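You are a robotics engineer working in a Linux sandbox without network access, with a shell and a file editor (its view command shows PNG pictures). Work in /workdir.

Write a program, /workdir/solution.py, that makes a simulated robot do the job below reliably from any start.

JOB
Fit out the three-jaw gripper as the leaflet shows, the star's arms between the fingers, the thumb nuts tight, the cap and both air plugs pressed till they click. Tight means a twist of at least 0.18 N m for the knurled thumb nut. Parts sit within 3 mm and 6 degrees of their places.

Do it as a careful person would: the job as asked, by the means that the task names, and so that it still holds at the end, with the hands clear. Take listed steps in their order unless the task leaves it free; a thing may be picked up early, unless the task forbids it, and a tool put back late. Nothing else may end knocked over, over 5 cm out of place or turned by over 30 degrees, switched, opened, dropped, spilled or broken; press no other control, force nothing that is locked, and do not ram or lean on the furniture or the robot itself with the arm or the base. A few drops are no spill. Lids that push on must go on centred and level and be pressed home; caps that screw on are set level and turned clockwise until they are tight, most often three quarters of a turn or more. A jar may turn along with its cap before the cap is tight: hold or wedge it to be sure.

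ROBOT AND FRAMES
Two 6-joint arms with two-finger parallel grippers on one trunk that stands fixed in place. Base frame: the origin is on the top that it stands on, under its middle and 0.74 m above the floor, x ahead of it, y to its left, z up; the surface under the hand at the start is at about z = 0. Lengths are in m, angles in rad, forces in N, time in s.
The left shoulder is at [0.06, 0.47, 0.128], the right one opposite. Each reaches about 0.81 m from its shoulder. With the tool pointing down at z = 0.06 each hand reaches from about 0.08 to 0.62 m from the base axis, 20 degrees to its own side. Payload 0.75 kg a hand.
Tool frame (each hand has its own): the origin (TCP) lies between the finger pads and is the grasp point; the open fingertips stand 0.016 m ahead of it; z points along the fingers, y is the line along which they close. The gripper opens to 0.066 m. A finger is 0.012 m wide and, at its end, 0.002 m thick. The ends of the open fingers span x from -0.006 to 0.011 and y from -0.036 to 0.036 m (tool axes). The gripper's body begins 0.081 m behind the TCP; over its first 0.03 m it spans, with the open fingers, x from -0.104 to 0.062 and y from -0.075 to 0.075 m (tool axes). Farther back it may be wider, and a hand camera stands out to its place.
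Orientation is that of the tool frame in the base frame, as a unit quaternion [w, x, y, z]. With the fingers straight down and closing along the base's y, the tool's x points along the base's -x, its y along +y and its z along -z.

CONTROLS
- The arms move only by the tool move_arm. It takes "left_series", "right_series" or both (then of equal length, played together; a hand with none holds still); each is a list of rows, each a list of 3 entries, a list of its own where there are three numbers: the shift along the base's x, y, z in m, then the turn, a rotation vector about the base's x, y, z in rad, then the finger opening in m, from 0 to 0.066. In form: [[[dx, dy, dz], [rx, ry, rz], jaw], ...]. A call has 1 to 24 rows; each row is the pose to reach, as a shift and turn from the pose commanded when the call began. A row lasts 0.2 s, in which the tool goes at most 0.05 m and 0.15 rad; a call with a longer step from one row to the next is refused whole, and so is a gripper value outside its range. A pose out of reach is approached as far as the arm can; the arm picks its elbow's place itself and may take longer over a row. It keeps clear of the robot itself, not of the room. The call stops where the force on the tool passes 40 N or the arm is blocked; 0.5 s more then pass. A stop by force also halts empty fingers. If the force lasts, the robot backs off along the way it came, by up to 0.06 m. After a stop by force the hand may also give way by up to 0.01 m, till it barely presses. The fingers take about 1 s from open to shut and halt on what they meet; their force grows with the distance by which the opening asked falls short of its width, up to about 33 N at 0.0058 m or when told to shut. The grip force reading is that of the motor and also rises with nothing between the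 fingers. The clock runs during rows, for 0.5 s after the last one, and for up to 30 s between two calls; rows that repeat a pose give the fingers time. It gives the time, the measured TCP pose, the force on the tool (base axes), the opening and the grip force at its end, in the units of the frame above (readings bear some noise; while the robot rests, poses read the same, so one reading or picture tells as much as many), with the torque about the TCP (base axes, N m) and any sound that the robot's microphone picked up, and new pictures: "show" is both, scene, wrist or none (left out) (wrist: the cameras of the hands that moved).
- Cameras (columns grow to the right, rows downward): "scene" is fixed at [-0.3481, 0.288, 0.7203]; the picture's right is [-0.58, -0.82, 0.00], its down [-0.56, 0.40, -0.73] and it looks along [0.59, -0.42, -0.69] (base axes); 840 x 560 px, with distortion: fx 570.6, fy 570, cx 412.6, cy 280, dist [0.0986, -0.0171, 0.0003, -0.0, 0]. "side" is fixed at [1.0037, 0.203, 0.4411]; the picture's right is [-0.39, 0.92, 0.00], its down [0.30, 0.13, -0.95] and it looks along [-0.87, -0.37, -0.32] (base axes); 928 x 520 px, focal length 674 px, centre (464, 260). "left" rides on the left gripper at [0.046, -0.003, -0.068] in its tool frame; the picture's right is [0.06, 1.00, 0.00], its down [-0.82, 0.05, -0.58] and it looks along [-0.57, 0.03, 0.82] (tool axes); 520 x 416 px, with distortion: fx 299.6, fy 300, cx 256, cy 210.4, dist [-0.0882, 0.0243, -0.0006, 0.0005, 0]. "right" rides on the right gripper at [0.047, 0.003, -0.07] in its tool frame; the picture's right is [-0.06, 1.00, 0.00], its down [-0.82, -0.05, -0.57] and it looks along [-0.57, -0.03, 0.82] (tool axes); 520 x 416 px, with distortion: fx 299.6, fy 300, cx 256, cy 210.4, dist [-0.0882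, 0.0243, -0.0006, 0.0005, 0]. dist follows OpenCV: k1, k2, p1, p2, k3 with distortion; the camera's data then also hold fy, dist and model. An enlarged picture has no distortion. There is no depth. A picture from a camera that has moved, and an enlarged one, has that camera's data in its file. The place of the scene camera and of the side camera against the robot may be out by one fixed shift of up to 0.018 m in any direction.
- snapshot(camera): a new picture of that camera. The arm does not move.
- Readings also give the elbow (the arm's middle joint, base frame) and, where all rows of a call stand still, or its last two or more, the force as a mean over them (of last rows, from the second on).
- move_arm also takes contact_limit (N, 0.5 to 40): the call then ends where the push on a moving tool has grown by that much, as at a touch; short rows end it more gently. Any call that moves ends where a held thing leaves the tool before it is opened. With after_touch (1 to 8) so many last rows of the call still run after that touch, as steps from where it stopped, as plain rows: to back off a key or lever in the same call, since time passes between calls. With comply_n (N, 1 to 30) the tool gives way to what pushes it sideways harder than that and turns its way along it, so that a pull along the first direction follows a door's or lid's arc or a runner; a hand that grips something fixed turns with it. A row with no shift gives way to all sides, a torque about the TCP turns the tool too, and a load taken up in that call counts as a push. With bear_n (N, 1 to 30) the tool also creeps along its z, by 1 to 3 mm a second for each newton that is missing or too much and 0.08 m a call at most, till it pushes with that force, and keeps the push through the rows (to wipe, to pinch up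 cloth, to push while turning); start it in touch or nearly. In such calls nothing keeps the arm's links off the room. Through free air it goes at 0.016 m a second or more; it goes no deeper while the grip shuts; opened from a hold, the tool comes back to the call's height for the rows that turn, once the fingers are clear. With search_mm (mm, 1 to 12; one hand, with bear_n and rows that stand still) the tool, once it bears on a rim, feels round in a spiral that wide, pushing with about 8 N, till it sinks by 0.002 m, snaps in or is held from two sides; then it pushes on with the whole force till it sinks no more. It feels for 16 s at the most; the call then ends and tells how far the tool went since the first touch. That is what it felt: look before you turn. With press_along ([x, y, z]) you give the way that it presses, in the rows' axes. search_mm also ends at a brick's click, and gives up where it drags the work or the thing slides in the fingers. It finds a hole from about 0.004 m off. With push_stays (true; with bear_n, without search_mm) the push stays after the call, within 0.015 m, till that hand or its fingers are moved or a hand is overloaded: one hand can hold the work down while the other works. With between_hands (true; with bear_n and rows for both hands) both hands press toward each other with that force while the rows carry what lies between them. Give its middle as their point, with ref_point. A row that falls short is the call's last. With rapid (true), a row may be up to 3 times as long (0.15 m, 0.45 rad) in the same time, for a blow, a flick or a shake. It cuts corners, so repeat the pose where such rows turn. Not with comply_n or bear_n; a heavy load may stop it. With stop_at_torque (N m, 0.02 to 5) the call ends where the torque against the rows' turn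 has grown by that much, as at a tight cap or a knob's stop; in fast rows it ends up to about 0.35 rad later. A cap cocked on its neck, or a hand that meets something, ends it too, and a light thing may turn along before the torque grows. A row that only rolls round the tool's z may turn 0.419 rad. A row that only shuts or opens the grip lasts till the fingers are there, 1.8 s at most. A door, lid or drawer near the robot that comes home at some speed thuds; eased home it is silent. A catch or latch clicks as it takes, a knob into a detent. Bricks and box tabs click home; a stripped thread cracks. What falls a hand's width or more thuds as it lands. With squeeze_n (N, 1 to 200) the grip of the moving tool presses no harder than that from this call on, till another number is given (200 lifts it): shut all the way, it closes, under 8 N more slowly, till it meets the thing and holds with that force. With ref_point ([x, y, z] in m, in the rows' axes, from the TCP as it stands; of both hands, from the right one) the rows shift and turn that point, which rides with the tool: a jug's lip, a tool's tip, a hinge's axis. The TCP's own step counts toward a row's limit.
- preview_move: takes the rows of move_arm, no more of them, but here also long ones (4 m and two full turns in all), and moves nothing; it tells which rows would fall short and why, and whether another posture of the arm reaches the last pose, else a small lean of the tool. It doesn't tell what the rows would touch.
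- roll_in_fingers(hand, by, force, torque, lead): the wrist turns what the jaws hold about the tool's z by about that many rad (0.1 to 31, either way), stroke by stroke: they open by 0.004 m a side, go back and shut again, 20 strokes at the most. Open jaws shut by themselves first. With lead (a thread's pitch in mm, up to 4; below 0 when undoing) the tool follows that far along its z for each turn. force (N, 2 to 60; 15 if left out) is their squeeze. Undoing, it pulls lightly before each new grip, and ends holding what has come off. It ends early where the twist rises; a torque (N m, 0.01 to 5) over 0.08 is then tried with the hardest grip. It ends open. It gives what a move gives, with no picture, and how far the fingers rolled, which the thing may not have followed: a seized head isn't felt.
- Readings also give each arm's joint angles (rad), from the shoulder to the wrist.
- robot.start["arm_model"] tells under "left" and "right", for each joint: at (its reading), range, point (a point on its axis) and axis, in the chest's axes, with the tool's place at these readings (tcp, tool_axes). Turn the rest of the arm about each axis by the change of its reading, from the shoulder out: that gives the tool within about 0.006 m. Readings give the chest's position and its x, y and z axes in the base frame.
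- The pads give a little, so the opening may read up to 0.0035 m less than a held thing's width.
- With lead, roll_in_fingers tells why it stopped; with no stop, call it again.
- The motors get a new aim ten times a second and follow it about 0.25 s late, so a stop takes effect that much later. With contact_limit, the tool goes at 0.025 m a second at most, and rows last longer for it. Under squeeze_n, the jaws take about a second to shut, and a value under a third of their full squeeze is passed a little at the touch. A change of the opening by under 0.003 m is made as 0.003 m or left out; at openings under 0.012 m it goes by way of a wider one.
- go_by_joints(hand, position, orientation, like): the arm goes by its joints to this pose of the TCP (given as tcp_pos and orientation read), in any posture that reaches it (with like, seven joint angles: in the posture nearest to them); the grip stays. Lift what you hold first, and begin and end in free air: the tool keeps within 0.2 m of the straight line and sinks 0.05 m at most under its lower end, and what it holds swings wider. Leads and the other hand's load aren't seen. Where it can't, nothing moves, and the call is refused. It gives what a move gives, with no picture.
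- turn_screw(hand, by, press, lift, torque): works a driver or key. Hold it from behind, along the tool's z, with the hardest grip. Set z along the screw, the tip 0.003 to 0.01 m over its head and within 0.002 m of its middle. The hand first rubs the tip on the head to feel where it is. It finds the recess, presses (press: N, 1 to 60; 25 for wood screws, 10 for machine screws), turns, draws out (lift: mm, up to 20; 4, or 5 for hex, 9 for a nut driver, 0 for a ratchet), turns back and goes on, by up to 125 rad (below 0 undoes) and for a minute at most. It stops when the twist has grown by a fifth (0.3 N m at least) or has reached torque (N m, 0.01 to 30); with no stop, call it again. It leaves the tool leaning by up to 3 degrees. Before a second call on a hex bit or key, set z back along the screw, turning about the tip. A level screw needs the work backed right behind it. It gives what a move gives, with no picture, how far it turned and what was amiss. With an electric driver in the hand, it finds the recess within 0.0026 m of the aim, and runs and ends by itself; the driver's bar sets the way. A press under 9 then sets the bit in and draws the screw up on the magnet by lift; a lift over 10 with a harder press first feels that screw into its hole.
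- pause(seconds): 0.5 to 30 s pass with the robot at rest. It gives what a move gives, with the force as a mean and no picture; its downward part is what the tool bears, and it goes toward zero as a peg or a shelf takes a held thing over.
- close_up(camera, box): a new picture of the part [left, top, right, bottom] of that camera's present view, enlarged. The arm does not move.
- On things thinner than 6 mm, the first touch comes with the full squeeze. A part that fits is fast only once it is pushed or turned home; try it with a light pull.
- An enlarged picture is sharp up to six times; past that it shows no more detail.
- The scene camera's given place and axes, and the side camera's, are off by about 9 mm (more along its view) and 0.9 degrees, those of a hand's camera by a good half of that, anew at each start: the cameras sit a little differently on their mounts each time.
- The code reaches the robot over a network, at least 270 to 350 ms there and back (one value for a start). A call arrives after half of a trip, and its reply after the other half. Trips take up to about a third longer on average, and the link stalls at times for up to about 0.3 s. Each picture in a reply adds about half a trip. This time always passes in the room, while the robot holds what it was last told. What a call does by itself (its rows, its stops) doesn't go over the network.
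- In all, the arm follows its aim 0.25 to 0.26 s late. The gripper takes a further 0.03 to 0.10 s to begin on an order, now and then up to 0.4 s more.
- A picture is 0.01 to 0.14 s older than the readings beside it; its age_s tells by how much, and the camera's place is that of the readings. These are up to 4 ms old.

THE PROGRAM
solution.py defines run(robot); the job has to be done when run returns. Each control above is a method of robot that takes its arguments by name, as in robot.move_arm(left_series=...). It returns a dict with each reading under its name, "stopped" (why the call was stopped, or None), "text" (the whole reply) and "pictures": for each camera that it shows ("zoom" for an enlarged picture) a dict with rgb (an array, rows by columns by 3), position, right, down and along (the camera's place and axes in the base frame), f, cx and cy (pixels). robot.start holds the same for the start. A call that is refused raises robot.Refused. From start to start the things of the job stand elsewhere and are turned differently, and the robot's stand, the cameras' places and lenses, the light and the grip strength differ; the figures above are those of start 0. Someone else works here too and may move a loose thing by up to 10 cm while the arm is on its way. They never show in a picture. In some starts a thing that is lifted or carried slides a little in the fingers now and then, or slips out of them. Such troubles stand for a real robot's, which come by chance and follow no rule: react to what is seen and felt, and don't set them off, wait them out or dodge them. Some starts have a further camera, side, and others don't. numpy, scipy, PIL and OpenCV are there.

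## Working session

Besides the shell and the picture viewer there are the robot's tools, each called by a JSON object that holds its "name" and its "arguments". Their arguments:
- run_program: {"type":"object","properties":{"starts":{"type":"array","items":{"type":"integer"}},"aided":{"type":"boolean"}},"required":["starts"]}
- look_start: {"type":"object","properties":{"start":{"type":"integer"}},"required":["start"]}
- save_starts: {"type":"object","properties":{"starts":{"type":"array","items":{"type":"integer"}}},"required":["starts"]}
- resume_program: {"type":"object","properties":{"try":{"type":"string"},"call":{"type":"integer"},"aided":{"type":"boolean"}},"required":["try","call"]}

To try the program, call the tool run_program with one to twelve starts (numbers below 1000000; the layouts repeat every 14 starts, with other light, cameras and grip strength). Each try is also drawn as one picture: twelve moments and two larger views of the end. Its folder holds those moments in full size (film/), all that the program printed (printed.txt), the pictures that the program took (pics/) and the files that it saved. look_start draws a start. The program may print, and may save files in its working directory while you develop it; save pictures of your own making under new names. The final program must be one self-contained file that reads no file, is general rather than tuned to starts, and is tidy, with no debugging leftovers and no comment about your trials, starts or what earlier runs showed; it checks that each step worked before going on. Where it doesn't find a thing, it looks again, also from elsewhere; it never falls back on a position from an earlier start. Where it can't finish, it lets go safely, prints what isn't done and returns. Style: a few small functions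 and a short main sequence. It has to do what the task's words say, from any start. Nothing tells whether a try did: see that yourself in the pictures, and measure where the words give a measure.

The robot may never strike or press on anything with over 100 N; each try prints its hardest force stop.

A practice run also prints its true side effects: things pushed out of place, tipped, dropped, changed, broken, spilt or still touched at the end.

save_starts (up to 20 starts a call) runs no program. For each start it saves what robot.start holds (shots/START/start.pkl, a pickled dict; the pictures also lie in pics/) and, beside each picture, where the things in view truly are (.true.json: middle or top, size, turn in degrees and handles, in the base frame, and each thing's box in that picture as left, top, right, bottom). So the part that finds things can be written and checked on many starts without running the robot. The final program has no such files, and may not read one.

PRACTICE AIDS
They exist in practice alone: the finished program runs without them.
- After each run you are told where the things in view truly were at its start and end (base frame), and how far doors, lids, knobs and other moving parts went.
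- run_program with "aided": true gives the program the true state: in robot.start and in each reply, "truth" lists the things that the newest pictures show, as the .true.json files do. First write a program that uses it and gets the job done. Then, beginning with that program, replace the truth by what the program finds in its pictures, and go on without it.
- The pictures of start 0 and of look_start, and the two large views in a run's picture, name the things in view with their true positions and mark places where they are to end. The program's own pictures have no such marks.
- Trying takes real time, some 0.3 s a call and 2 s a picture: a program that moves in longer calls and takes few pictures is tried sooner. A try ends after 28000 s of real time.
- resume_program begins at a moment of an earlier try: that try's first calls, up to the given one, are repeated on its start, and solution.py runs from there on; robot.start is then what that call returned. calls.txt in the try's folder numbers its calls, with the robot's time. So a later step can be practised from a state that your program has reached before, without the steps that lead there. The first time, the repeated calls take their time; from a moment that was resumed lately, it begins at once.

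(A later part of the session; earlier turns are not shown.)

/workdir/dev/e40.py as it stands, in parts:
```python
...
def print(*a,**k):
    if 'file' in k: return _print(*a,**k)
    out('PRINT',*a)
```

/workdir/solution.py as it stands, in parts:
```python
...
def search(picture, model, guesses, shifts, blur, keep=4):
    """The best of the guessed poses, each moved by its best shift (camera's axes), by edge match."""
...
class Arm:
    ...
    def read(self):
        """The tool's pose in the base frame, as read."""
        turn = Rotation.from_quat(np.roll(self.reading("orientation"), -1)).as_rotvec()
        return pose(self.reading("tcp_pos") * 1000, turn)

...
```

```bash
cd /workdir; ls runs/040_start224; head -c 1500 runs/040_start224/calls.txt; echo; cat dev/src/80_screw.py
```

```text
calls.txt
film
film.png
pics
printed.txt
solution.py
1 5.5 s move_arm
2 7.2 s move_arm
3 8.2 s go_by_joints
4 13.9 s move_arm
5 17.1 s move_arm
6 17.4 s close_up
7 23.8 s move_arm
8 24.1 s snapshot
9 35.9 s move_arm
10 36.2 s snapshot
11 41.6 s move_arm
12 42.0 s snapshot
13 48.5 s move_arm
14 50.5 s move_arm
15 50.8 s snapshot
16 57.6 s move_arm
17 61.8 s move_arm
18 62.1 s snapshot
19 68.8 s move_arm
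20 70.6 s move_arm
21 71.7 s go_by_joints
22 74.1 s move_arm
23 74.4 s close_up
24 80.7 s move_arm
25 81.0 s snapshot
26 86.9 s move_arm
27 87.2 s snapshot
28 92.5 s move_arm
29 92.9 s snapshot
30 99.6 s move_arm
31 101.0 s move_arm
32 101.3 s snapshot
33 108.1 s move_arm
34 110.4 s move_arm
35 110.7 s snapshot
36 116.6 s move_arm
37 116.9 s snapshot
38 117.5 s close_up
39 118.5 s close_up
40 122.0 s close_up
41 125.3 s close_up
42 132.1 s move_arm
43 132.3 s snapshot
44 132.9 s close_up
45 135.1 s close_up
46 138.5 s close_up
47 141.8 s close_up
48 148.9 s move_arm
49 149.2 s snapshot
50 149.8 s close_up
51 158.3 s move_arm
52 163.3 s move_arm
53 163.6 s snapshot
54 164.2 s close_up
55 167.6 s close_up
56 171.1 s close_up
57 174.7 s close_up
58 178.2 s close_up
59 184.2 s move_arm
60 184.5 s snapshot
61 185.1 s close_up
62 188.7 s close_up
63 192.3 s close_up
64 196.0 s close_up
65 199.5 s close_up
66 206.1 s move_arm
67 206.4 s snapshot
68 215.8 s move_arm
69 216.1 s preview_move
70 216.4 s preview_move
71 222.5 s move_arm
72 226.6 s move_arm
73 226.9 s close_up
74 230.2 s move_arm
75 231.8 s move_arm
76 232.8 s move_arm
77 233
# ---------------------------------------------------------------- fastening

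AMPLE = .36                 # the reading of the wrist's torque, friction included, at a well tight nut
KNURL, ASTRIDE = 26, 37     # a nut's width, and the opening with which the fingers go round it


def stand_over(bench, at, point, width):
    """Brings the better hand upright over a place. Gives the pose that has a point of the tool there."""
    around = obstacles(bench)
    stands = [(effort(arm, T, width, *around), arm, T) for arm in bench.arms
              for T in [down(at, yaw) @ pose(-point) for yaw in range(0, 360, 15)]]
    for cost, arm, tool in sorted(stands, key=lambda one: one[0])[:16]:
        if cost < np.inf and bench.use(arm).allows(tool):
            arm.jaw = ASTRIDE
            arm.travel(raised(tool, 44))
            arm.reset()
            trim(bench, at)
            return tool
    raise Failed(f"no hand can stand over {np.round(at)}")


def press_home(bench, part, goal):
    """Presses with the shut fingertips on a part that sits in its place, till it clicks."""
    tool = stand_over(bench, apply(goal, (0, 0, part.points[:, 2].max())), TIP, 0)
    arm = bench.arm
    arm.grip(0)
    arm.close_in(raised(tool, 2))
    arm.press(39)
    let_go(arm)
    if not arm.clicked:
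        raise Failed(f"the {part.name} does not click")


def take_stand(bench, nut):
    """Brings a hand down round a nut. Gives its pose there, and how far it can roll back and forth."""
    tool = stand_over(bench, nut[:3, 3], np.array([0, 0, 32]), KNURL)
    arm, around, ends = bench.arm, obstacles(bench), []
    arm.close_in(tool)
    for way in (-1, 1):
        turns = [pose(turn=(0, 0, turn)) for turn in way * np.arange(.2, 3.3, .2)
                 if abs(arm.wrist + turn) < 3.05]
        free = [effort(arm, tool @ turn, KNURL, *around) < np.inf for turn in turns] + [False]
        clear = min(free.index(False), arm.clear_rows([arm.aim @ turn for turn in turns]))
        ends.append(way * .2 * (clear - 1))
    if ends[1] - ends[0] < .5:
        raise Failed("there is no room to turn the nut")
    return tool, ends


def tighten(arm):
    """Turns the held nut on in a few small steps. Gives the most torque that was read."""
    peak = 0
    for _ in range(4):
        arm.roll(.035, 1)
        peak = max(peak, arm.reading("wrist_torque")[2])
        if peak > AMPLE:
            break
    return peak


def screw(bench, nut):
    """Screws down a nut that rests on its stud, stroke by stroke, until it is tight at this pose.

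    It is tight when it has stopped a stroke and then bears a high torque, or when it goes on
    stopping strokes as soon as they begin.
    """
    tool, (back, forth) = take_stand(bench, nut)
    arm, turned, stopped, stalls = bench.arm, 0, None, 0
    first, last = arm.wrist + back, arm.wrist + forth
    while turned < (THREAD + 3) * 2 * np.pi:
        arm.roll(first - arm.wrist, .4)
        arm.settle(tool @ pose(turn=(0, 0, back)), 1.2, 4)
        arm.grip(0)
        if not -6 < arm.gap - KNURL < 3:
            raise Failed("the nut is not on its stud")
        if not stopped:
            stopped = arm.roll(last - arm.wrist, .15, stop_at_torque=.2)
            if stopped and "torque" not in stopped:
                raise Failed(f"the {arm.side} arm {stopped}")
            stalls = stalls + 1 if stopped and arm.wrist - first < .6 else 0
        elif tighten(arm) > AMPLE - .05 - .02 * stalls or stalls >= 5:
            return let_go(arm)
        else:
            stopped = None
        turned += max(arm.wrist - first, .5)
        arm.grip(ASTRIDE)
    raise Failed("the nut does not become tight")
```

```bash
cd /workdir; python - <<'EOF'
import cv2,glob,numpy as np
ims=[]
for d in sorted(glob.glob('runs/040_start*')):
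    f=sorted(glob.glob(d+'/pics/*zoom*.png'),key=lambda s:int(s.split('/')[-1].split('_')[0]))
    im=cv2.imread(d+'/film.png'); h,w=im.shape[:2]
    c=im[int(h*.6):,:w//2]
    c=cv2.resize(c,(480,int(480*c.shape[0]/c.shape[1])),interpolation=cv2.INTER_AREA); cv2.putText(c,d[-3:],(5,20),0,.7,(0,255,255),2); ims.append(c)
cv2.imwrite('tmp/end040.png',np.vstack([np.hstack(ims[i:i+4]) for i in range(0,12,4)]))
EOF
```

```text
(no output)
```

View /workdir/tmp/end040.png

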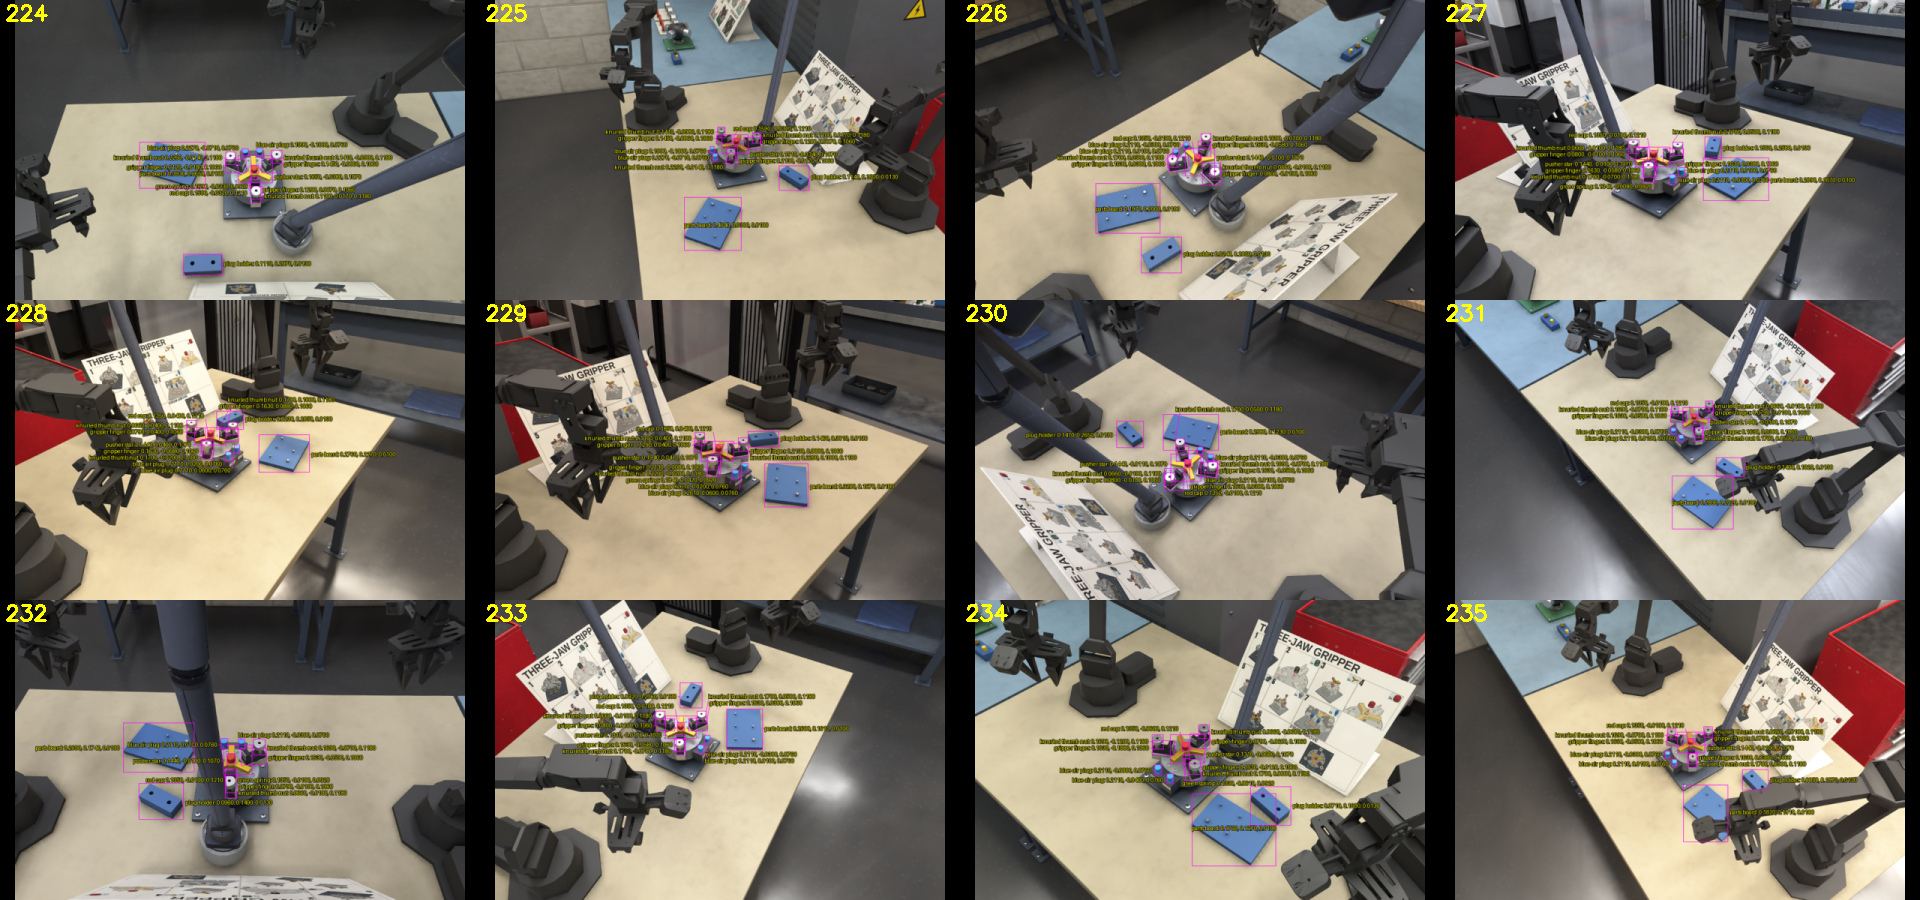

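```bash
cd /workdir; cmp solution.py dev/final_v10.py && cmp solution.py runs/040_start235/solution.py && echo same; sed -n '20,/^class Solid/p' solution.py; cat dev/src/40_calib.py; python - <<'EOF'
import ast,re
s=open('/workdir/solution.py').read(); t=ast.parse(s)
names=[n.name for n in ast.walk(t) if isinstance(n,(ast.FunctionDef,ast.ClassDef))]
names+=[x.id for n in t.body if isinstance(n,ast.Assign) for tg in n.targets for x in ast.walk(tg) if isinstance(x,ast.Name)]
print('unused:',[n for n in names if len(re.findall(r'\b'+n+r'\b',s))<2])
print('longest:',sorted(((n.end_lineno-n.lineno+1,n.name) for n in ast.walk(t) if isinstance(n,ast.FunctionDef)),reverse=True)[:6])
print([l for l in s.split('\n') if re.search(r'\b(trial|run \d|start \d|earlier|debug|TODO)',l)])
EOF
```

```text
same
    """A step did not work."""


# ---------------------------------------------------------------- poses and shapes

def pose(at=(0, 0, 0), turn=(0, 0, 0)):
    """The 4 x 4 pose with this place and rotation vector."""
    T = np.eye(4)
    T[:3, :3], T[:3, 3] = cv2.Rodrigues(np.array(turn, float))[0], at
    return T


def placed(at=(0, 0, 0), yaw=0, pitch=0):
    """The pose at a place, turned about z and then about its own y, in degrees."""
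    return pose(at, (0, 0, np.radians(yaw))) @ pose(turn=(0, np.radians(pitch), 0))


def framed(at, axes):
    """The pose at a place in m with these three axes."""
    u, _, v = np.linalg.svd(np.transpose(axes))
    T = pose(np.multiply(at, 1000))
    T[:3, :3] = u @ v
    return T


def apply(T, points):
    return np.asarray(points, float) @ T[:3, :3].T + T[:3, 3]


def unit(vectors):
    return vectors / (norm(vectors, axis=-1, keepdims=True) + 1e-9)


def rotvec(T):
    return Rotation.from_matrix(T[:3, :3]).as_rotvec()


def twist(T, origin):
    """The shift and the rotation vector that lead from one pose to another."""
    return np.r_[T[:3, 3] - origin[:3, 3], rotvec(T @ inv(origin))]


def angle(T, origin):
    return np.degrees(norm(twist(T, origin)[3:]))


def raised(T, height):
    return pose((0, 0, height)) @ T


def heading(vector):
    return np.degrees(np.arctan2(vector[1], vector[0]))


def lean(T):
    """How many degrees the z axis of a pose is off the vertical."""
    return np.degrees(np.arccos(np.clip(T[2, 2], -1, 1)))


def line(a, b, n):
    """n samples of a straight edge, each a point and a direction."""
    a, step = np.array(a, float), np.subtract(b, a)
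    return np.c_[a + np.outer((np.arange(n) + .5) / n, step), np.tile(step / norm(step), (n, 1))]


def circle(x, y, z, r, n):
    a = np.arange(n) * 2 * np.pi / n
    return np.c_[x + r * np.cos(a), y + r * np.sin(a), z + 0 * a, -np.sin(a), np.cos(a), 0 * a]


class Solid:
# ---------------------------------------------------------------- calibration

def find_fingertips(arm):
    """Sets the camera's place on the tool by where it sees the open fingers."""
    guesses, fits = [raised(inv(arm.read_eye), depth) for depth in range(-30, 31, 3)], []
    for swing in (25, 45, 5):
        arm.travel(arm.around(swing, 230, 200, 15))
        picture, model = arm.look(apply(arm.tool, (3, 0, 16)), 100), fingers(arm.gap)
        fits += [fit(picture, model, T, (6, 6, 6, .15, .15, .15), 2)
                 for T in search(picture, model, guesses, grid(np.eye(4), 16, 1), .8)]
        if best(fits)[1] > .75:
            break
    if best(fits)[1] < .5:
        raise Failed(f"the {arm.side} camera does not show the fingertips")
    arm.eye = inv(best(fits)[0])


def find_chuck(arm, span, yaws):
    """The chuck's pose in the camera's frame from a rough idea of it, or None."""
    picture, guess = arm.look(), inv(arm.camera)
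    found = search(picture, CHUCK, [guess @ placed(yaw=yaw) for yaw in yaws], grid(guess, span, 4), 2.5)
    T, _ = best(fit(picture, CHUCK, T, (30, 30, 15, 5, 5, 5), 10, arm.covers()) for T in found)
    T, match = best(fit(picture, CHUCK, T @ placed(yaw=yaw), (30, 30, 15, 5, 5, 5), 3, arm.covers())
                    for yaw in (0, 120, 240))
    return (T, picture) if match > .4 else None


def adjust(arm, sightings, eye):
    """Fits the base's place, the joints' offsets and the camera's mount to sightings of the chuck."""
    def unpack(x):
        base = pose(x[:3], (0, 0, x[3]))
        return base, np.r_[0, x[4:9]], pose(np.add(x[9:12], (0, 0, 16)), x[12:]) @ pose((0, 0, -16)) @ eye

    def misses(x):
        base, offsets, mount = unpack(x)
        found = [[x[2] / 1.5], x[4:9] / (.015, .015, .06, .06, .03), x[9:12] / .4, x[12:] / .008]
        for joints, read, chuck in sightings:
            T = base @ arm.error(joints, offsets) @ read @ mount @ chuck
            found += [(apply(T, (0, 0, 90)) - (0, 0, 90)) / .25, rotvec(T) / .003]
        return np.concatenate(found)

    joints, read, chuck = sightings[0]
    rough = inv(read @ eye @ chuck)
    start = np.r_[rough[:2, 3], 0, np.radians(heading(rough[:, 0])), np.zeros(11)]
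    solution = least_squares(misses, start, x_scale="jac", loss="soft_l1", f_scale=2).x
    arm.base, arm.offsets, arm.eye = unpack(solution)
    arm.mean_base = arm.base


def calibrate(arm, other):
    """Finds the chuck and learns the arm's errors from views of it in several postures."""
    arm.reset()
    find_fingertips(arm)
    eye, sightings = arm.eye, []
    for swing, out in ((85, 310), (70, 340), (75, 400), (55, 370)):
        arm.base = arm.mean_base = pose((-150, 0, 0)) if other is None else other.base
        arm.travel(arm.around(swing, out, 280, 10))
        seen = find_chuck(arm, *((120, range(-180, 180, 6)) if other is None else (60, (-6, 0, 6))))
        if seen:
            break
    else:
        raise Failed("the chuck was not found")
    for view in ((0, 40, 200, 0), (70, 45, 170, 0), (-50, 50, 190, 0), (0, 130, 210, -25), None):
        if seen:
            sightings.append((arm.joints, seen[1].read @ inv(arm.read_eye), seen[0]))
            adjust(arm, sightings, eye)
        if view:
            turn, back, height, pitch = view
            yaw = arm.outward((0, 0)) + turn * np.sign(arm.pivots[1, 1])
            arm.travel(placed((20, 0, 0), yaw) @ down((-back + 30, 0, height), 0, pitch))
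            seen = find_chuck(arm, 16, (-3, 0, 3))
    if len(sightings) < 4:
        raise Failed(f"the {arm.side} arm could not be calibrated")


unused: ['run']
longest: [(33, 'fit'), (32, 'scan'), (28, 'pick'), (27, 'screw'), (25, 'do_step'), (24, 'plan')]
[]
```

{"name": "run_program", "arguments": {"starts": [236,237,238,239,240,241,242,243,244,245,246,247]}}

```text
start 236: the program ran to its end; ended at 0 s after 0 calls; force stops 0; side effects: none; picture: runs/041_start236/film.png
truly, at the start (base frame, m): green spring middle [0.268, 0.126, 0.009], turned 30.0 degrees; pusher star middle [0.078, -0.2, 0.006], turned 5.0 degrees; gripper finger middle [0.254, -0.154, 0.015], turned -150.0 degrees; gripper finger middle [0.1, -0.094, 0.015], turned 167.0 degrees; gripper finger middle [0.171, -0.261, 0.015], turned -68.0 degrees; red cap middle [0.326, 0.275, 0.019], turned -169.0 degrees; knurled thumb nut middle [0.281, 0.21, 0.027], turned -169.0 degrees; knurled thumb nut middle [0.271, 0.264, 0.027], turned -169.0 degrees; knurled thumb nut middle [0.27, 0.329, 0.027], turned -5.0 degrees; blue air plug middle [0.167, 0.218, 0.027], turned 169.0 degrees; blue air plug middle [0.177, 0.267, 0.027], turned 169.0 degrees; parts board middle [0.298, 0.269, 0.01], turned 101.0 degrees; plug holder middle [0.172, 0.242, 0.013], turned 79.0 degrees
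truly, at the end (base frame, m): green spring middle [0.268, 0.126, 0.009], turned 30.0 degrees; pusher star middle [0.078, -0.2, 0.006], turned 5.0 degrees; gripper finger middle [0.254, -0.154, 0.015], turned -150.0 degrees; gripper finger middle [0.1, -0.094, 0.015], turned 167.0 degrees; gripper finger middle [0.171, -0.261, 0.015], turned -68.0 degrees; red cap middle [0.326, 0.275, 0.019], turned -169.0 degrees; knurled thumb nut middle [0.281, 0.21, 0.027], turned -169.0 degrees; knurled thumb nut middle [0.271, 0.264, 0.027], turned -169.0 degrees; knurled thumb nut middle [0.27, 0.329, 0.027], turned -5.0 degrees; blue air plug middle [0.167, 0.218, 0.027], turned 169.0 degrees; blue air plug middle [0.177, 0.267, 0.027], turned 169.0 degrees; parts board middle [0.298, 0.269, 0.01], turned 101.0 degrees; plug holder middle [0.172, 0.242, 0.013], turned 79.0 degrees
Stopped: the right arm cannot reach [ 268. -373.  230.]. Not fitted: spring, star, cap, finger, finger, finger, nut, nut, nut, plug, plug.

start 237: the program ran to its end; ended at 1641 s after 880 calls; force stops 0; side effects: none; picture: runs/041_start237/film.png
truly, at the start (base frame, m): green spring middle [0.254, 0.206, 0.009], turned 92.0 degrees; pusher star middle [0.157, -0.19, 0.006], turned 140.0 degrees; gripper finger middle [0.287, -0.145, 0.015], turned 57.0 degrees; gripper finger middle [0.265, -0.213, 0.015], turned 175.0 degrees; gripper finger middle [0.283, -0.269, 0.015], turned -167.0 degrees; red cap middle [0.201, 0.22, 0.019], turned -97.0 degrees; knurled thumb nut middle [0.124, 0.153, 0.027], turned 177.0 degrees; knurled thumb nut middle [0.126, 0.208, 0.027], turned 177.0 degrees; knurled thumb nut middle [0.148, 0.263, 0.027], turned 141.0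 degrees; blue air plug middle [0.007, 0.155, 0.027], turned 170.0 degrees; blue air plug middle [0.016, 0.204, 0.027], turned 170.0 degrees; parts board middle [0.154, 0.207, 0.01], turned 87.0 degrees
truly, at the end (base frame, m): green spring middle [0.136, -0.008, 0.092], turned 8.0 degrees; pusher star middle [0.144, -0.01, 0.107], turned 91.0 degrees; gripper finger middle [0.163, 0.038, 0.106], turned 60.0 degrees; gripper finger middle [0.079, -0.01, 0.106], turned 180.0 degrees; gripper finger middle [0.163, -0.058, 0.106], turned -60.0 degrees; red cap middle [0.135, -0.01, 0.121], turned -109.0 degrees; knurled thumb nut middle [0.066, -0.01, 0.118], turned 161.0 degrees; knurled thumb nut middle [0.17, 0.05, 0.118], turned 128.0 degrees; knurled thumb nut middle [0.17, -0.07, 0.118], turned 106.0 degrees; blue air plug middle [0.211, 0.01, 0.076], turned -95.0 degrees; blue air plug middle [0.211, -0.03, 0.076], turned -97.0 degrees; parts board middle [0.154, 0.207, 0.01], turned 87.0 degrees; plug holder middle [0.011, 0.18, 0.013], turned 80.0 degrees
Trying again: the fingers did not close well on the cap.

start 238: the program ran to its end; ended at 1723 s after 867 calls; force stops 0; side effects: none; picture: runs/041_start238/film.png
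truly, at the start (base frame, m): green spring middle [0.323, -0.043, 0.009], turned 29.0 degrees; pusher star middle [-0.08, -0.138, 0.006], turned 93.0 degrees; gripper finger middle [0.239, -0.225, 0.015], turned 115.0 degrees; gripper finger middle [0.067, -0.192, 0.015], turned 172.0 degrees; gripper finger middle [0.015, -0.294, 0.015], turned 179.0 degrees; red cap middle [0.405, 0.039, 0.019], turned 114.0 degrees; knurled thumb nut middle [0.332, 0.067, 0.027], turned 114.0 degrees; knurled thumb nut middle [0.382, 0.09, 0.027], turned 114.0 degrees; knurled thumb nut middle [0.432, 0.113, 0.027], turned 114.0 degrees; blue air plug middle [0.095, 0.187, 0.027], turned 136.0 degrees; blue air plug middle [0.129, 0.223, 0.027], turned 136.0 degrees; parts board middle [0.394, 0.065, 0.01], turned 24.0 degrees; plug holder middle [0.112, 0.205, 0.013], turned 46.0 degrees
truly, at the end (base frame, m): green spring middle [0.159, -0.034, 0.092], turned 99.0 degrees; pusher star middle [0.165, -0.038, 0.107], turned 45.0 degrees; gripper finger middle [0.213, -0.018, 0.106], turned 15.0 degrees; gripper finger middle [0.12, 0.007, 0.106], turned 135.0 degrees; gripper finger middle [0.145, -0.085, 0.106], turned -105.0 degrees; red cap middle [0.159, -0.032, 0.121], turned 90.0 degrees; knurled thumb nut middle [0.226, -0.014, 0.118], turned 148.0 degrees; knurled thumb nut middle [0.11, 0.017, 0.118], turned 20.0 degrees; knurled thumb nut middle [0.141, -0.098, 0.118], turned 53.0 degrees; blue air plug middle [0.227, -0.071, 0.076], turned 149.0 degrees; blue air plug middle [0.199, -0.1, 0.076], turned -151.0 degrees; plug holder middle [0.111, 0.204, 0.013], turned 45.0 degrees; parts board middle [0.391, 0.068, 0.01], turned 23.0 degrees
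Trying again: the right arm stopped in row 13 (right hand): the held thing left the tool; the commanded pose is now the measured one.
Trying again: the right arm stopped in row 7 (right hand): the held thing left the tool; the commanded pose is now the measured one.

start 239: the program ran to its end; ended at 1698 s after 925 calls; force stops 0; side effects: none; picture: runs/041_start239/film.png
truly, at the start (base frame, m): green spring middle [0.26, 0.273, 0.009], turned 1.0 degrees; pusher star middle [-0.094, -0.088, 0.006], turned 104.0 degrees; gripper finger middle [0.218, -0.185, 0.015], turned 139.0 degrees; gripper finger middle [0.06, -0.207, 0.015], turned -30.0 degrees; gripper finger middle [0.114, -0.306, 0.015], turned 169.0 degrees; red cap middle [0.426, -0.002, 0.019], turned 32.0 degrees; knurled thumb nut middle [0.347, 0.05, 0.027], turned 98.0 degrees; knurled thumb nut middle [0.401, 0.057, 0.027], turned 98.0 degrees; knurled thumb nut middle [0.456, 0.065, 0.027], turned 98.0 degrees; blue air plug middle [0.107, 0.136, 0.027], turned 163.0 degrees; blue air plug middle [0.122, 0.184, 0.027], turned 163.0 degrees; parts board middle [0.405, 0.03, 0.01], turned 8.0 degrees; plug holder middle [0.115, 0.16, 0.013], turned 73.0 degrees
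truly, at the end (base frame, m): green spring middle [0.159, -0.033, 0.092], turned -25.0 degrees; pusher star middle [0.15, -0.034, 0.107], turned -76.0 degrees; gripper finger middle [0.12, 0.007, 0.106], turned 135.0 degrees; gripper finger middle [0.213, -0.017, 0.106], turned 15.0 degrees; gripper finger middle [0.145, -0.086, 0.106], turned -105.0 degrees; red cap middle [0.159, -0.032, 0.121], turned 35.0 degrees; knurled thumb nut middle [0.11, 0.017, 0.118], turned 60.0 degrees; knurled thumb nut middle [0.226, -0.014, 0.118], turned -22.0 degrees; knurled thumb nut middle [0.141, -0.098, 0.118], turned 25.0 degrees; blue air plug middle [0.199, -0.1, 0.076], turned 164.0 degrees; blue air plug middle [0.227, -0.071, 0.076], turned 179.0 degrees; plug holder middle [0.116, 0.162, 0.013], turned 73.0 degrees; parts board middle [0.405, 0.032, 0.01], turned 8.0 degrees

start 240: the program ran to its end; ended at 1571 s after 841 calls; force stops 0; side effects: none; picture: runs/041_start240/film.png
truly, at the start (base frame, m): green spring middle [0.116, -0.118, 0.009], turned 45.0 degrees; pusher star middle [0.059, -0.266, 0.006], turned 95.0 degrees; gripper finger middle [0.221, -0.188, 0.015], turned -163.0 degrees; gripper finger middle [0.29, -0.123, 0.015], turned -175.0 degrees; gripper finger middle [0.231, -0.317, 0.015], turned 172.0 degrees; red cap middle [0.217, 0.206, 0.019], turned 59.0 degrees; knurled thumb nut middle [0.148, 0.161, 0.027], turned 155.0 degrees; knurled thumb nut middle [0.172, 0.211, 0.027], turned 155.0 degrees; knurled thumb nut middle [0.195, 0.26, 0.027], turned 155.0 degrees; blue air plug middle [0.019, 0.179, 0.027], turned 171.0 degrees; blue air plug middle [0.027, 0.229, 0.027], turned 171.0 degrees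; parts board middle [0.197, 0.199, 0.01], turned 65.0 degrees; plug holder middle [0.023, 0.204, 0.013], turned 81.0 degrees
truly, at the end (base frame, m): green spring middle [0.136, -0.011, 0.092], turned 66.0 degrees; pusher star middle [0.144, -0.01, 0.107], turned 91.0 degrees; gripper finger middle [0.163, 0.038, 0.106], turned 60.0 degrees; gripper finger middle [0.163, -0.059, 0.106], turned -60.0 degrees; gripper finger middle [0.079, -0.01, 0.106], turned -180.0 degrees; red cap middle [0.135, -0.01, 0.121], turned 44.0 degrees; knurled thumb nut middle [0.169, -0.07, 0.118], turned 107.0 degrees; knurled thumb nut middle [0.17, 0.05, 0.118], turned 101.0 degrees; knurled thumb nut middle [0.066, -0.01, 0.118], turned 109.0 degrees; blue air plug middle [0.211, -0.03, 0.076], turned -96.0 degrees; blue air plug middle [0.211, 0.01, 0.076], turned -121.0 degrees; parts board middle [0.197, 0.199, 0.01], turned 64.0 degrees; plug holder middle [0.024, 0.206, 0.013], turned 81.0 degrees

start 241: the program ran to its end; ended at 1877 s after 952 calls; force stops 0; side effects: none; picture: runs/041_start241/film.png
truly, at the start (base frame, m): green spring middle [0.071, 0.285, 0.009], turned -165.0 degrees; pusher star middle [0.013, -0.252, 0.006], turned 123.0 degrees; gripper finger middle [0.056, -0.143, 0.015], turned -176.0 degrees; gripper finger middle [0.186, -0.203, 0.015], turned -167.0 degrees; gripper finger middle [0.197, -0.33, 0.015], turned -162.0 degrees; red cap middle [0.299, 0.15, 0.019], turned -171.0 degrees; knurled thumb nut middle [0.256, 0.115, 0.027], turned 174.0 degrees; knurled thumb nut middle [0.262, 0.169, 0.027], turned 174.0 degrees; knurled thumb nut middle [0.268, 0.224, 0.027], turned 174.0 degrees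; blue air plug middle [0.166, 0.234, 0.027], turned -157.0 degrees; blue air plug middle [0.147, 0.28, 0.027], turned -157.0 degrees; plug holder middle [0.157, 0.257, 0.013], turned 113.0 degrees; parts board middle [0.29, 0.166, 0.01], turned 84.0 degrees
truly, at the end (base frame, m): green spring middle [0.134, -0.008, 0.092], turned -165.0 degrees; pusher star middle [0.144, -0.01, 0.107], turned 91.0 degrees; gripper finger middle [0.163, -0.058, 0.106], turned -60.0 degrees; gripper finger middle [0.163, 0.038, 0.106], turned 60.0 degrees; gripper finger middle [0.08, -0.01, 0.106], turned 180.0 degrees; red cap middle [0.135, -0.01, 0.121], turned 157.0 degrees; knurled thumb nut middle [0.17, 0.05, 0.118], turned 104.0 degrees; knurled thumb nut middle [0.17, -0.07, 0.118], turned 155.0 degrees; knurled thumb nut middle [0.066, -0.01, 0.118], turned 156.0 degrees; blue air plug middle [0.211, -0.03, 0.076], turned -107.0 degrees; blue air plug middle [0.211, 0.01, 0.076], turned -99.0 degrees; plug holder middle [0.156, 0.259, 0.013], turned 113.0 degrees; parts board middle [0.289, 0.169, 0.01], turned 83.0 degrees
Trying again: the finger is no longer there.
Trying again: the right arm stopped in row 7 (right hand): the held thing left the tool; the commanded pose is now the measured one.
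Trying again: the nut is not down on its finger.

start 242: the program ran to its end; ended at 1539 s after 807 calls; force stops 0; side effects: none; picture: runs/041_start242/film.png
truly, at the start (base frame, m): green spring middle [0.327, 0.326, 0.013], turned -147.0 degrees; pusher star middle [0.101, -0.13, 0.006], turned 66.0 degrees; gripper finger middle [0.278, -0.057, 0.015], turned -160.0 degrees; gripper finger middle [0.221, -0.121, 0.015], turned 54.0 degrees; gripper finger middle [0.273, -0.265, 0.015], turned -169.0 degrees; red cap middle [0.306, 0.23, 0.019], turned -170.0 degrees; knurled thumb nut middle [0.261, 0.166, 0.027], turned -170.0 degrees; knurled thumb nut middle [0.251, 0.22, 0.027], turned -170.0 degrees; knurled thumb nut middle [0.242, 0.275, 0.027], turned -170.0 degrees; blue air plug middle [0.018, 0.261, 0.027], turned 166.0 degrees; blue air plug middle [0.03, 0.309, 0.027], turned 166.0 degrees; parts board middle [0.279, 0.225, 0.01], turned 100.0 degrees; plug holder middle [0.024, 0.285, 0.013], turned 76.0 degrees
truly, at the end (base frame, m): green spring middle [0.135, 0.04, 0.092], turned 53.0 degrees; pusher star middle [0.144, 0.04, 0.107], turned 90.0 degrees; gripper finger middle [0.163, -0.008, 0.106], turned -60.0 degrees; gripper finger middle [0.163, 0.088, 0.106], turned 60.0 degrees; gripper finger middle [0.079, 0.04, 0.106], turned 180.0 degrees; red cap middle [0.135, 0.04, 0.121], turned 160.0 degrees; knurled thumb nut middle [0.17, -0.02, 0.118], turned 100.0 degrees; knurled thumb nut middle [0.17, 0.1, 0.118], turned 113.0 degrees; knurled thumb nut middle [0.066, 0.04, 0.118], turned 125.0 degrees; blue air plug middle [0.211, 0.02, 0.076], turned -82.0 degrees; blue air plug middle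 [0.211, 0.06, 0.076], turned -90.0 degrees; parts board middle [0.276, 0.226, 0.01], turned 100.0 degrees; plug holder middle [0.024, 0.287, 0.013], turned 75.0 degrees

start 243: the program ran to its end; ended at 1509 s after 768 calls; force stops 0; side effects: none; picture: runs/041_start243/film.png
truly, at the start (base frame, m): green spring middle [0.016, 0.219, 0.009], turned 91.0 degrees; pusher star middle [0.1, -0.196, 0.006], turned 135.0 degrees; gripper finger middle [0.208, -0.084, 0.015], turned 159.0 degrees; gripper finger middle [0.288, -0.175, 0.015], turned 152.0 degrees; gripper finger middle [0.257, -0.293, 0.015], turned -74.0 degrees; red cap middle [0.353, 0.181, 0.019], turned -147.0 degrees; knurled thumb nut middle [0.335, 0.104, 0.027], turned -147.0 degrees; knurled thumb nut middle [0.306, 0.15, 0.027], turned -147.0 degrees; knurled thumb nut middle [0.276, 0.196, 0.027], turned -147.0 degrees; blue air plug middle [0.132, 0.28, 0.027], turned 145.0 degrees; blue air plug middle [0.161, 0.32, 0.027], turned 145.0 degrees; parts board middle [0.329, 0.165, 0.01], turned 123.0 degrees; plug holder middle [0.146, 0.3, 0.013], turned 55.0 degrees
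truly, at the end (base frame, m): green spring middle [0.185, 0.042, 0.092], turned 90.0 degrees; pusher star middle [0.194, 0.04, 0.107], turned 90.0 degrees; gripper finger middle [0.213, -0.008, 0.106], turned -60.0 degrees; gripper finger middle [0.213, 0.088, 0.106], turned 60.0 degrees; gripper finger middle [0.129, 0.04, 0.106], turned 180.0 degrees; red cap middle [0.185, 0.04, 0.121], turned -173.0 degrees; knurled thumb nut middle [0.116, 0.04, 0.118], turned -160.0 degrees; knurled thumb nut middle [0.22, -0.02, 0.118], turned -163.0 degrees; knurled thumb nut middle [0.22, 0.1, 0.118], turned 144.0 degrees; blue air plug middle [0.261, 0.02, 0.076], turned -126.0 degrees; blue air plug middle [0.261, 0.06, 0.076], turned -167.0 degrees; plug holder middle [0.147, 0.301, 0.013], turned 55.0 degrees; parts board middle [0.327, 0.167, 0.01], turned 123.0 degrees
Trying again: the star is no longer there.

start 244: the program ran to its end; ended at 1404 s after 739 calls; force stops 0; side effects: none; picture: runs/041_start244/film.png
truly, at the start (base frame, m): green spring middle [0.054, 0.13, 0.009], turned 72.0 degrees; pusher star middle [-0.001, -0.152, 0.006], turned 92.0 degrees; gripper finger middle [0.206, -0.155, 0.015], turned -179.0 degrees; gripper finger middle [0.237, -0.209, 0.015], turned -162.0 degrees; gripper finger middle [0.22, -0.312, 0.015], turned 162.0 degrees; red cap middle [0.325, 0.132, 0.019], turned -156.0 degrees; knurled thumb nut middle [0.287, 0.034, 0.027], turned -47.0 degrees; knurled thumb nut middle [0.274, 0.109, 0.027], turned -156.0 degrees; knurled thumb nut middle [0.251, 0.159, 0.027], turned -156.0 degrees; blue air plug middle [0.144, 0.238, 0.027], turned 173.0 degrees; blue air plug middle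 [0.151, 0.288, 0.027], turned 173.0 degrees; parts board middle [0.299, 0.121, 0.01], turned 114.0 degrees; plug holder middle [0.147, 0.263, 0.013], turned 83.0 degrees
truly, at the end (base frame, m): green spring middle [0.135, -0.01, 0.092], turned 57.0 degrees; pusher star middle [0.144, -0.01, 0.107], turned 90.0 degrees; gripper finger middle [0.163, -0.058, 0.106], turned -60.0 degrees; gripper finger middle [0.163, 0.038, 0.106], turned 60.0 degrees; gripper finger middle [0.079, -0.01, 0.106], turned -180.0 degrees; red cap middle [0.135, -0.01, 0.121], turned 175.0 degrees; knurled thumb nut middle [0.169, -0.07, 0.118], turned -52.0 degrees; knurled thumb nut middle [0.066, -0.01, 0.118], turned 157.0 degrees; knurled thumb nut middle [0.17, 0.05, 0.118], turned 141.0 degrees; blue air plug middle [0.211, -0.03, 0.076], turned -114.0 degrees; blue air plug middle [0.211, 0.01, 0.076], turned -118.0 degrees; plug holder middle [0.149, 0.263, 0.013], turned 82.0 degrees; parts board middle [0.298, 0.124, 0.01], turned 114.0 degrees

start 245: the program ran to its end; ended at 1537 s after 806 calls; force stops 0; side effects: none; picture: runs/041_start245/film.png
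truly, at the start (base frame, m): green spring middle [0.341, 0.295, 0.009], turned 7.0 degrees; pusher star middle [0.011, -0.196, 0.006], turned 101.0 degrees; gripper finger middle [0.188, -0.198, 0.015], turned 180.0 degrees; gripper finger middle [0.19, -0.156, 0.015], turned -177.0 degrees; gripper finger middle [0.284, -0.316, 0.015], turned -160.0 degrees; red cap middle [0.317, 0.206, 0.019], turned -170.0 degrees; knurled thumb nut middle [0.272, 0.142, 0.027], turned -170.0 degrees; knurled thumb nut middle [0.265, 0.185, 0.027], turned 53.0 degrees; knurled thumb nut middle [0.252, 0.25, 0.027], turned -170.0 degrees; blue air plug middle [0.145, 0.157, 0.027], turned -170.0 degrees; blue air plug middle [0.136, 0.206, 0.027], turned -170.0 degrees; parts board middle [0.29, 0.201, 0.01], turned 100.0 degrees; plug holder middle [0.141, 0.181, 0.013], turned 100.0 degrees
truly, at the end (base frame, m): green spring middle [0.136, -0.009, 0.092], turned -126.0 degrees; pusher star middle [0.144, -0.01, 0.107], turned 90.0 degrees; gripper finger middle [0.079, -0.01, 0.106], turned 180.0 degrees; gripper finger middle [0.163, -0.058, 0.106], turned -60.0 degrees; gripper finger middle [0.163, 0.038, 0.106], turned 60.0 degrees; red cap middle [0.135, -0.01, 0.121], turned 159.0 degrees; knurled thumb nut middle [0.066, -0.01, 0.118], turned -170.0 degrees; knurled thumb nut middle [0.17, -0.07, 0.118], turned -11.0 degrees; knurled thumb nut middle [0.17, 0.05, 0.118], turned 112.0 degrees; blue air plug middle [0.211, 0.01, 0.076], turned -62.0 degrees; blue air plug middle [0.211, -0.03, 0.076], turned -76.0 degrees; parts board middle [0.289, 0.202, 0.01], turned 100.0 degrees; plug holder middle [0.141, 0.181, 0.013], turned 100.0 degrees

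start 246: the program ran to its end; ended at 1445 s after 764 calls; force stops 0; side effects: none; picture: runs/041_start246/film.png
truly, at the start (base frame, m): green spring middle [0.061, -0.117, 0.009], turned 140.0 degrees; pusher star middle [0.032, -0.212, 0.006], turned 126.0 degrees; gripper finger middle [0.252, -0.138, 0.015], turned -35.0 degrees; gripper finger middle [0.233, -0.238, 0.015], turned -144.0 degrees; gripper finger middle [0.183, -0.336, 0.015], turned -129.0 degrees; red cap middle [0.296, 0.163, 0.019], turned 159.0 degrees; knurled thumb nut middle [0.224, 0.131, 0.027], turned 159.0 degrees; knurled thumb nut middle [0.244, 0.183, 0.027], turned 159.0 degrees; knurled thumb nut middle [0.263, 0.234, 0.027], turned 159.0 degrees; blue air plug middle [0.085, 0.126, 0.027], turned 151.0 degrees; blue air plug middle [0.109, 0.17, 0.027], turned 151.0 degrees; parts board middle [0.27, 0.173, 0.01], turned 69.0 degrees; plug holder middle [0.097, 0.148, 0.013], turned 61.0 degrees
truly, at the end (base frame, m): pusher star middle [0.144, -0.01, 0.107], turned 90.0 degrees; gripper finger middle [0.163, 0.038, 0.106], turned 60.0 degrees; gripper finger middle [0.079, -0.01, 0.106], turned -180.0 degrees; gripper finger middle [0.163, -0.058, 0.106], turned -60.0 degrees; red cap middle [0.135, -0.01, 0.121], turned 134.0 degrees; knurled thumb nut middle [0.17, 0.05, 0.118], turned 111.0 degrees; knurled thumb nut middle [0.066, -0.01, 0.118], turned 173.0 degrees; knurled thumb nut middle [0.169, -0.07, 0.118], turned 96.0 degrees; blue air plug middle [0.211, 0.01, 0.076], turned -119.0 degrees; blue air plug middle [0.211, -0.03, 0.076], turned -115.0 degrees; parts board middle [0.27, 0.173, 0.01], turned 69.0 degrees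; plug holder middle [0.097, 0.149, 0.013], turned 60.0 degrees

start 247: the program ran to its end; ended at 1751 s after 980 calls; force stops 0; side effects: none; picture: runs/041_start247/film.png
truly, at the start (base frame, m): green spring middle [0.004, 0.124, 0.009], turned -96.0 degrees; pusher star middle [0.112, -0.282, 0.006], turned -13.0 degrees; gripper finger middle [0.278, -0.108, 0.015], turned -150.0 degrees; gripper finger middle [0.231, -0.246, 0.015], turned -148.0 degrees; gripper finger middle [0.263, -0.176, 0.015], turned 160.0 degrees; red cap middle [0.285, 0.174, 0.019], turned -153.0 degrees; knurled thumb nut middle [0.26, 0.1, 0.027], turned -153.0 degrees; knurled thumb nut middle [0.235, 0.149, 0.027], turned -153.0 degrees; knurled thumb nut middle [0.193, 0.207, 0.027], turned -39.0 degrees; blue air plug middle [0.035, 0.182, 0.027], turned -174.0 degrees; blue air plug middle [0.03, 0.231, 0.027], turned -174.0 degrees; parts board middle [0.26, 0.162, 0.01], turned 117.0 degrees; plug holder middle [0.032, 0.206, 0.013], turned 96.0 degrees
truly, at the end (base frame, m): green spring middle [0.135, -0.009, 0.092], turned -98.0 degrees; pusher star middle [0.131, -0.017, 0.107], turned -29.0 degrees; gripper finger middle [0.163, -0.058, 0.106], turned -60.0 degrees; gripper finger middle [0.079, -0.01, 0.106], turned 180.0 degrees; gripper finger middle [0.163, 0.038, 0.106], turned 60.0 degrees; red cap middle [0.135, -0.01, 0.121], turned -179.0 degrees; knurled thumb nut middle [0.066, -0.01, 0.118], turned -156.0 degrees; knurled thumb nut middle [0.17, -0.07, 0.118], turned 165.0 degrees; knurled thumb nut middle [0.17, 0.05, 0.118], turned -111.0 degrees; blue air plug middle [0.211, -0.03, 0.076], turned -80.0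 degrees; blue air plug middle [0.211, 0.01, 0.076], turned -41.0 degrees; parts board middle [0.26, 0.162, 0.01], turned 117.0 degrees; plug holder middle [0.033, 0.206, 0.013], turned 96.0 degrees
```

{"name": "save_starts", "arguments": {"starts": [236]}}

```text
shots/236: start.pkl, pics/000_scene.true.json, pics/000_right.true.json, pics/000_left.true.json, pics/000_side.true.json
```

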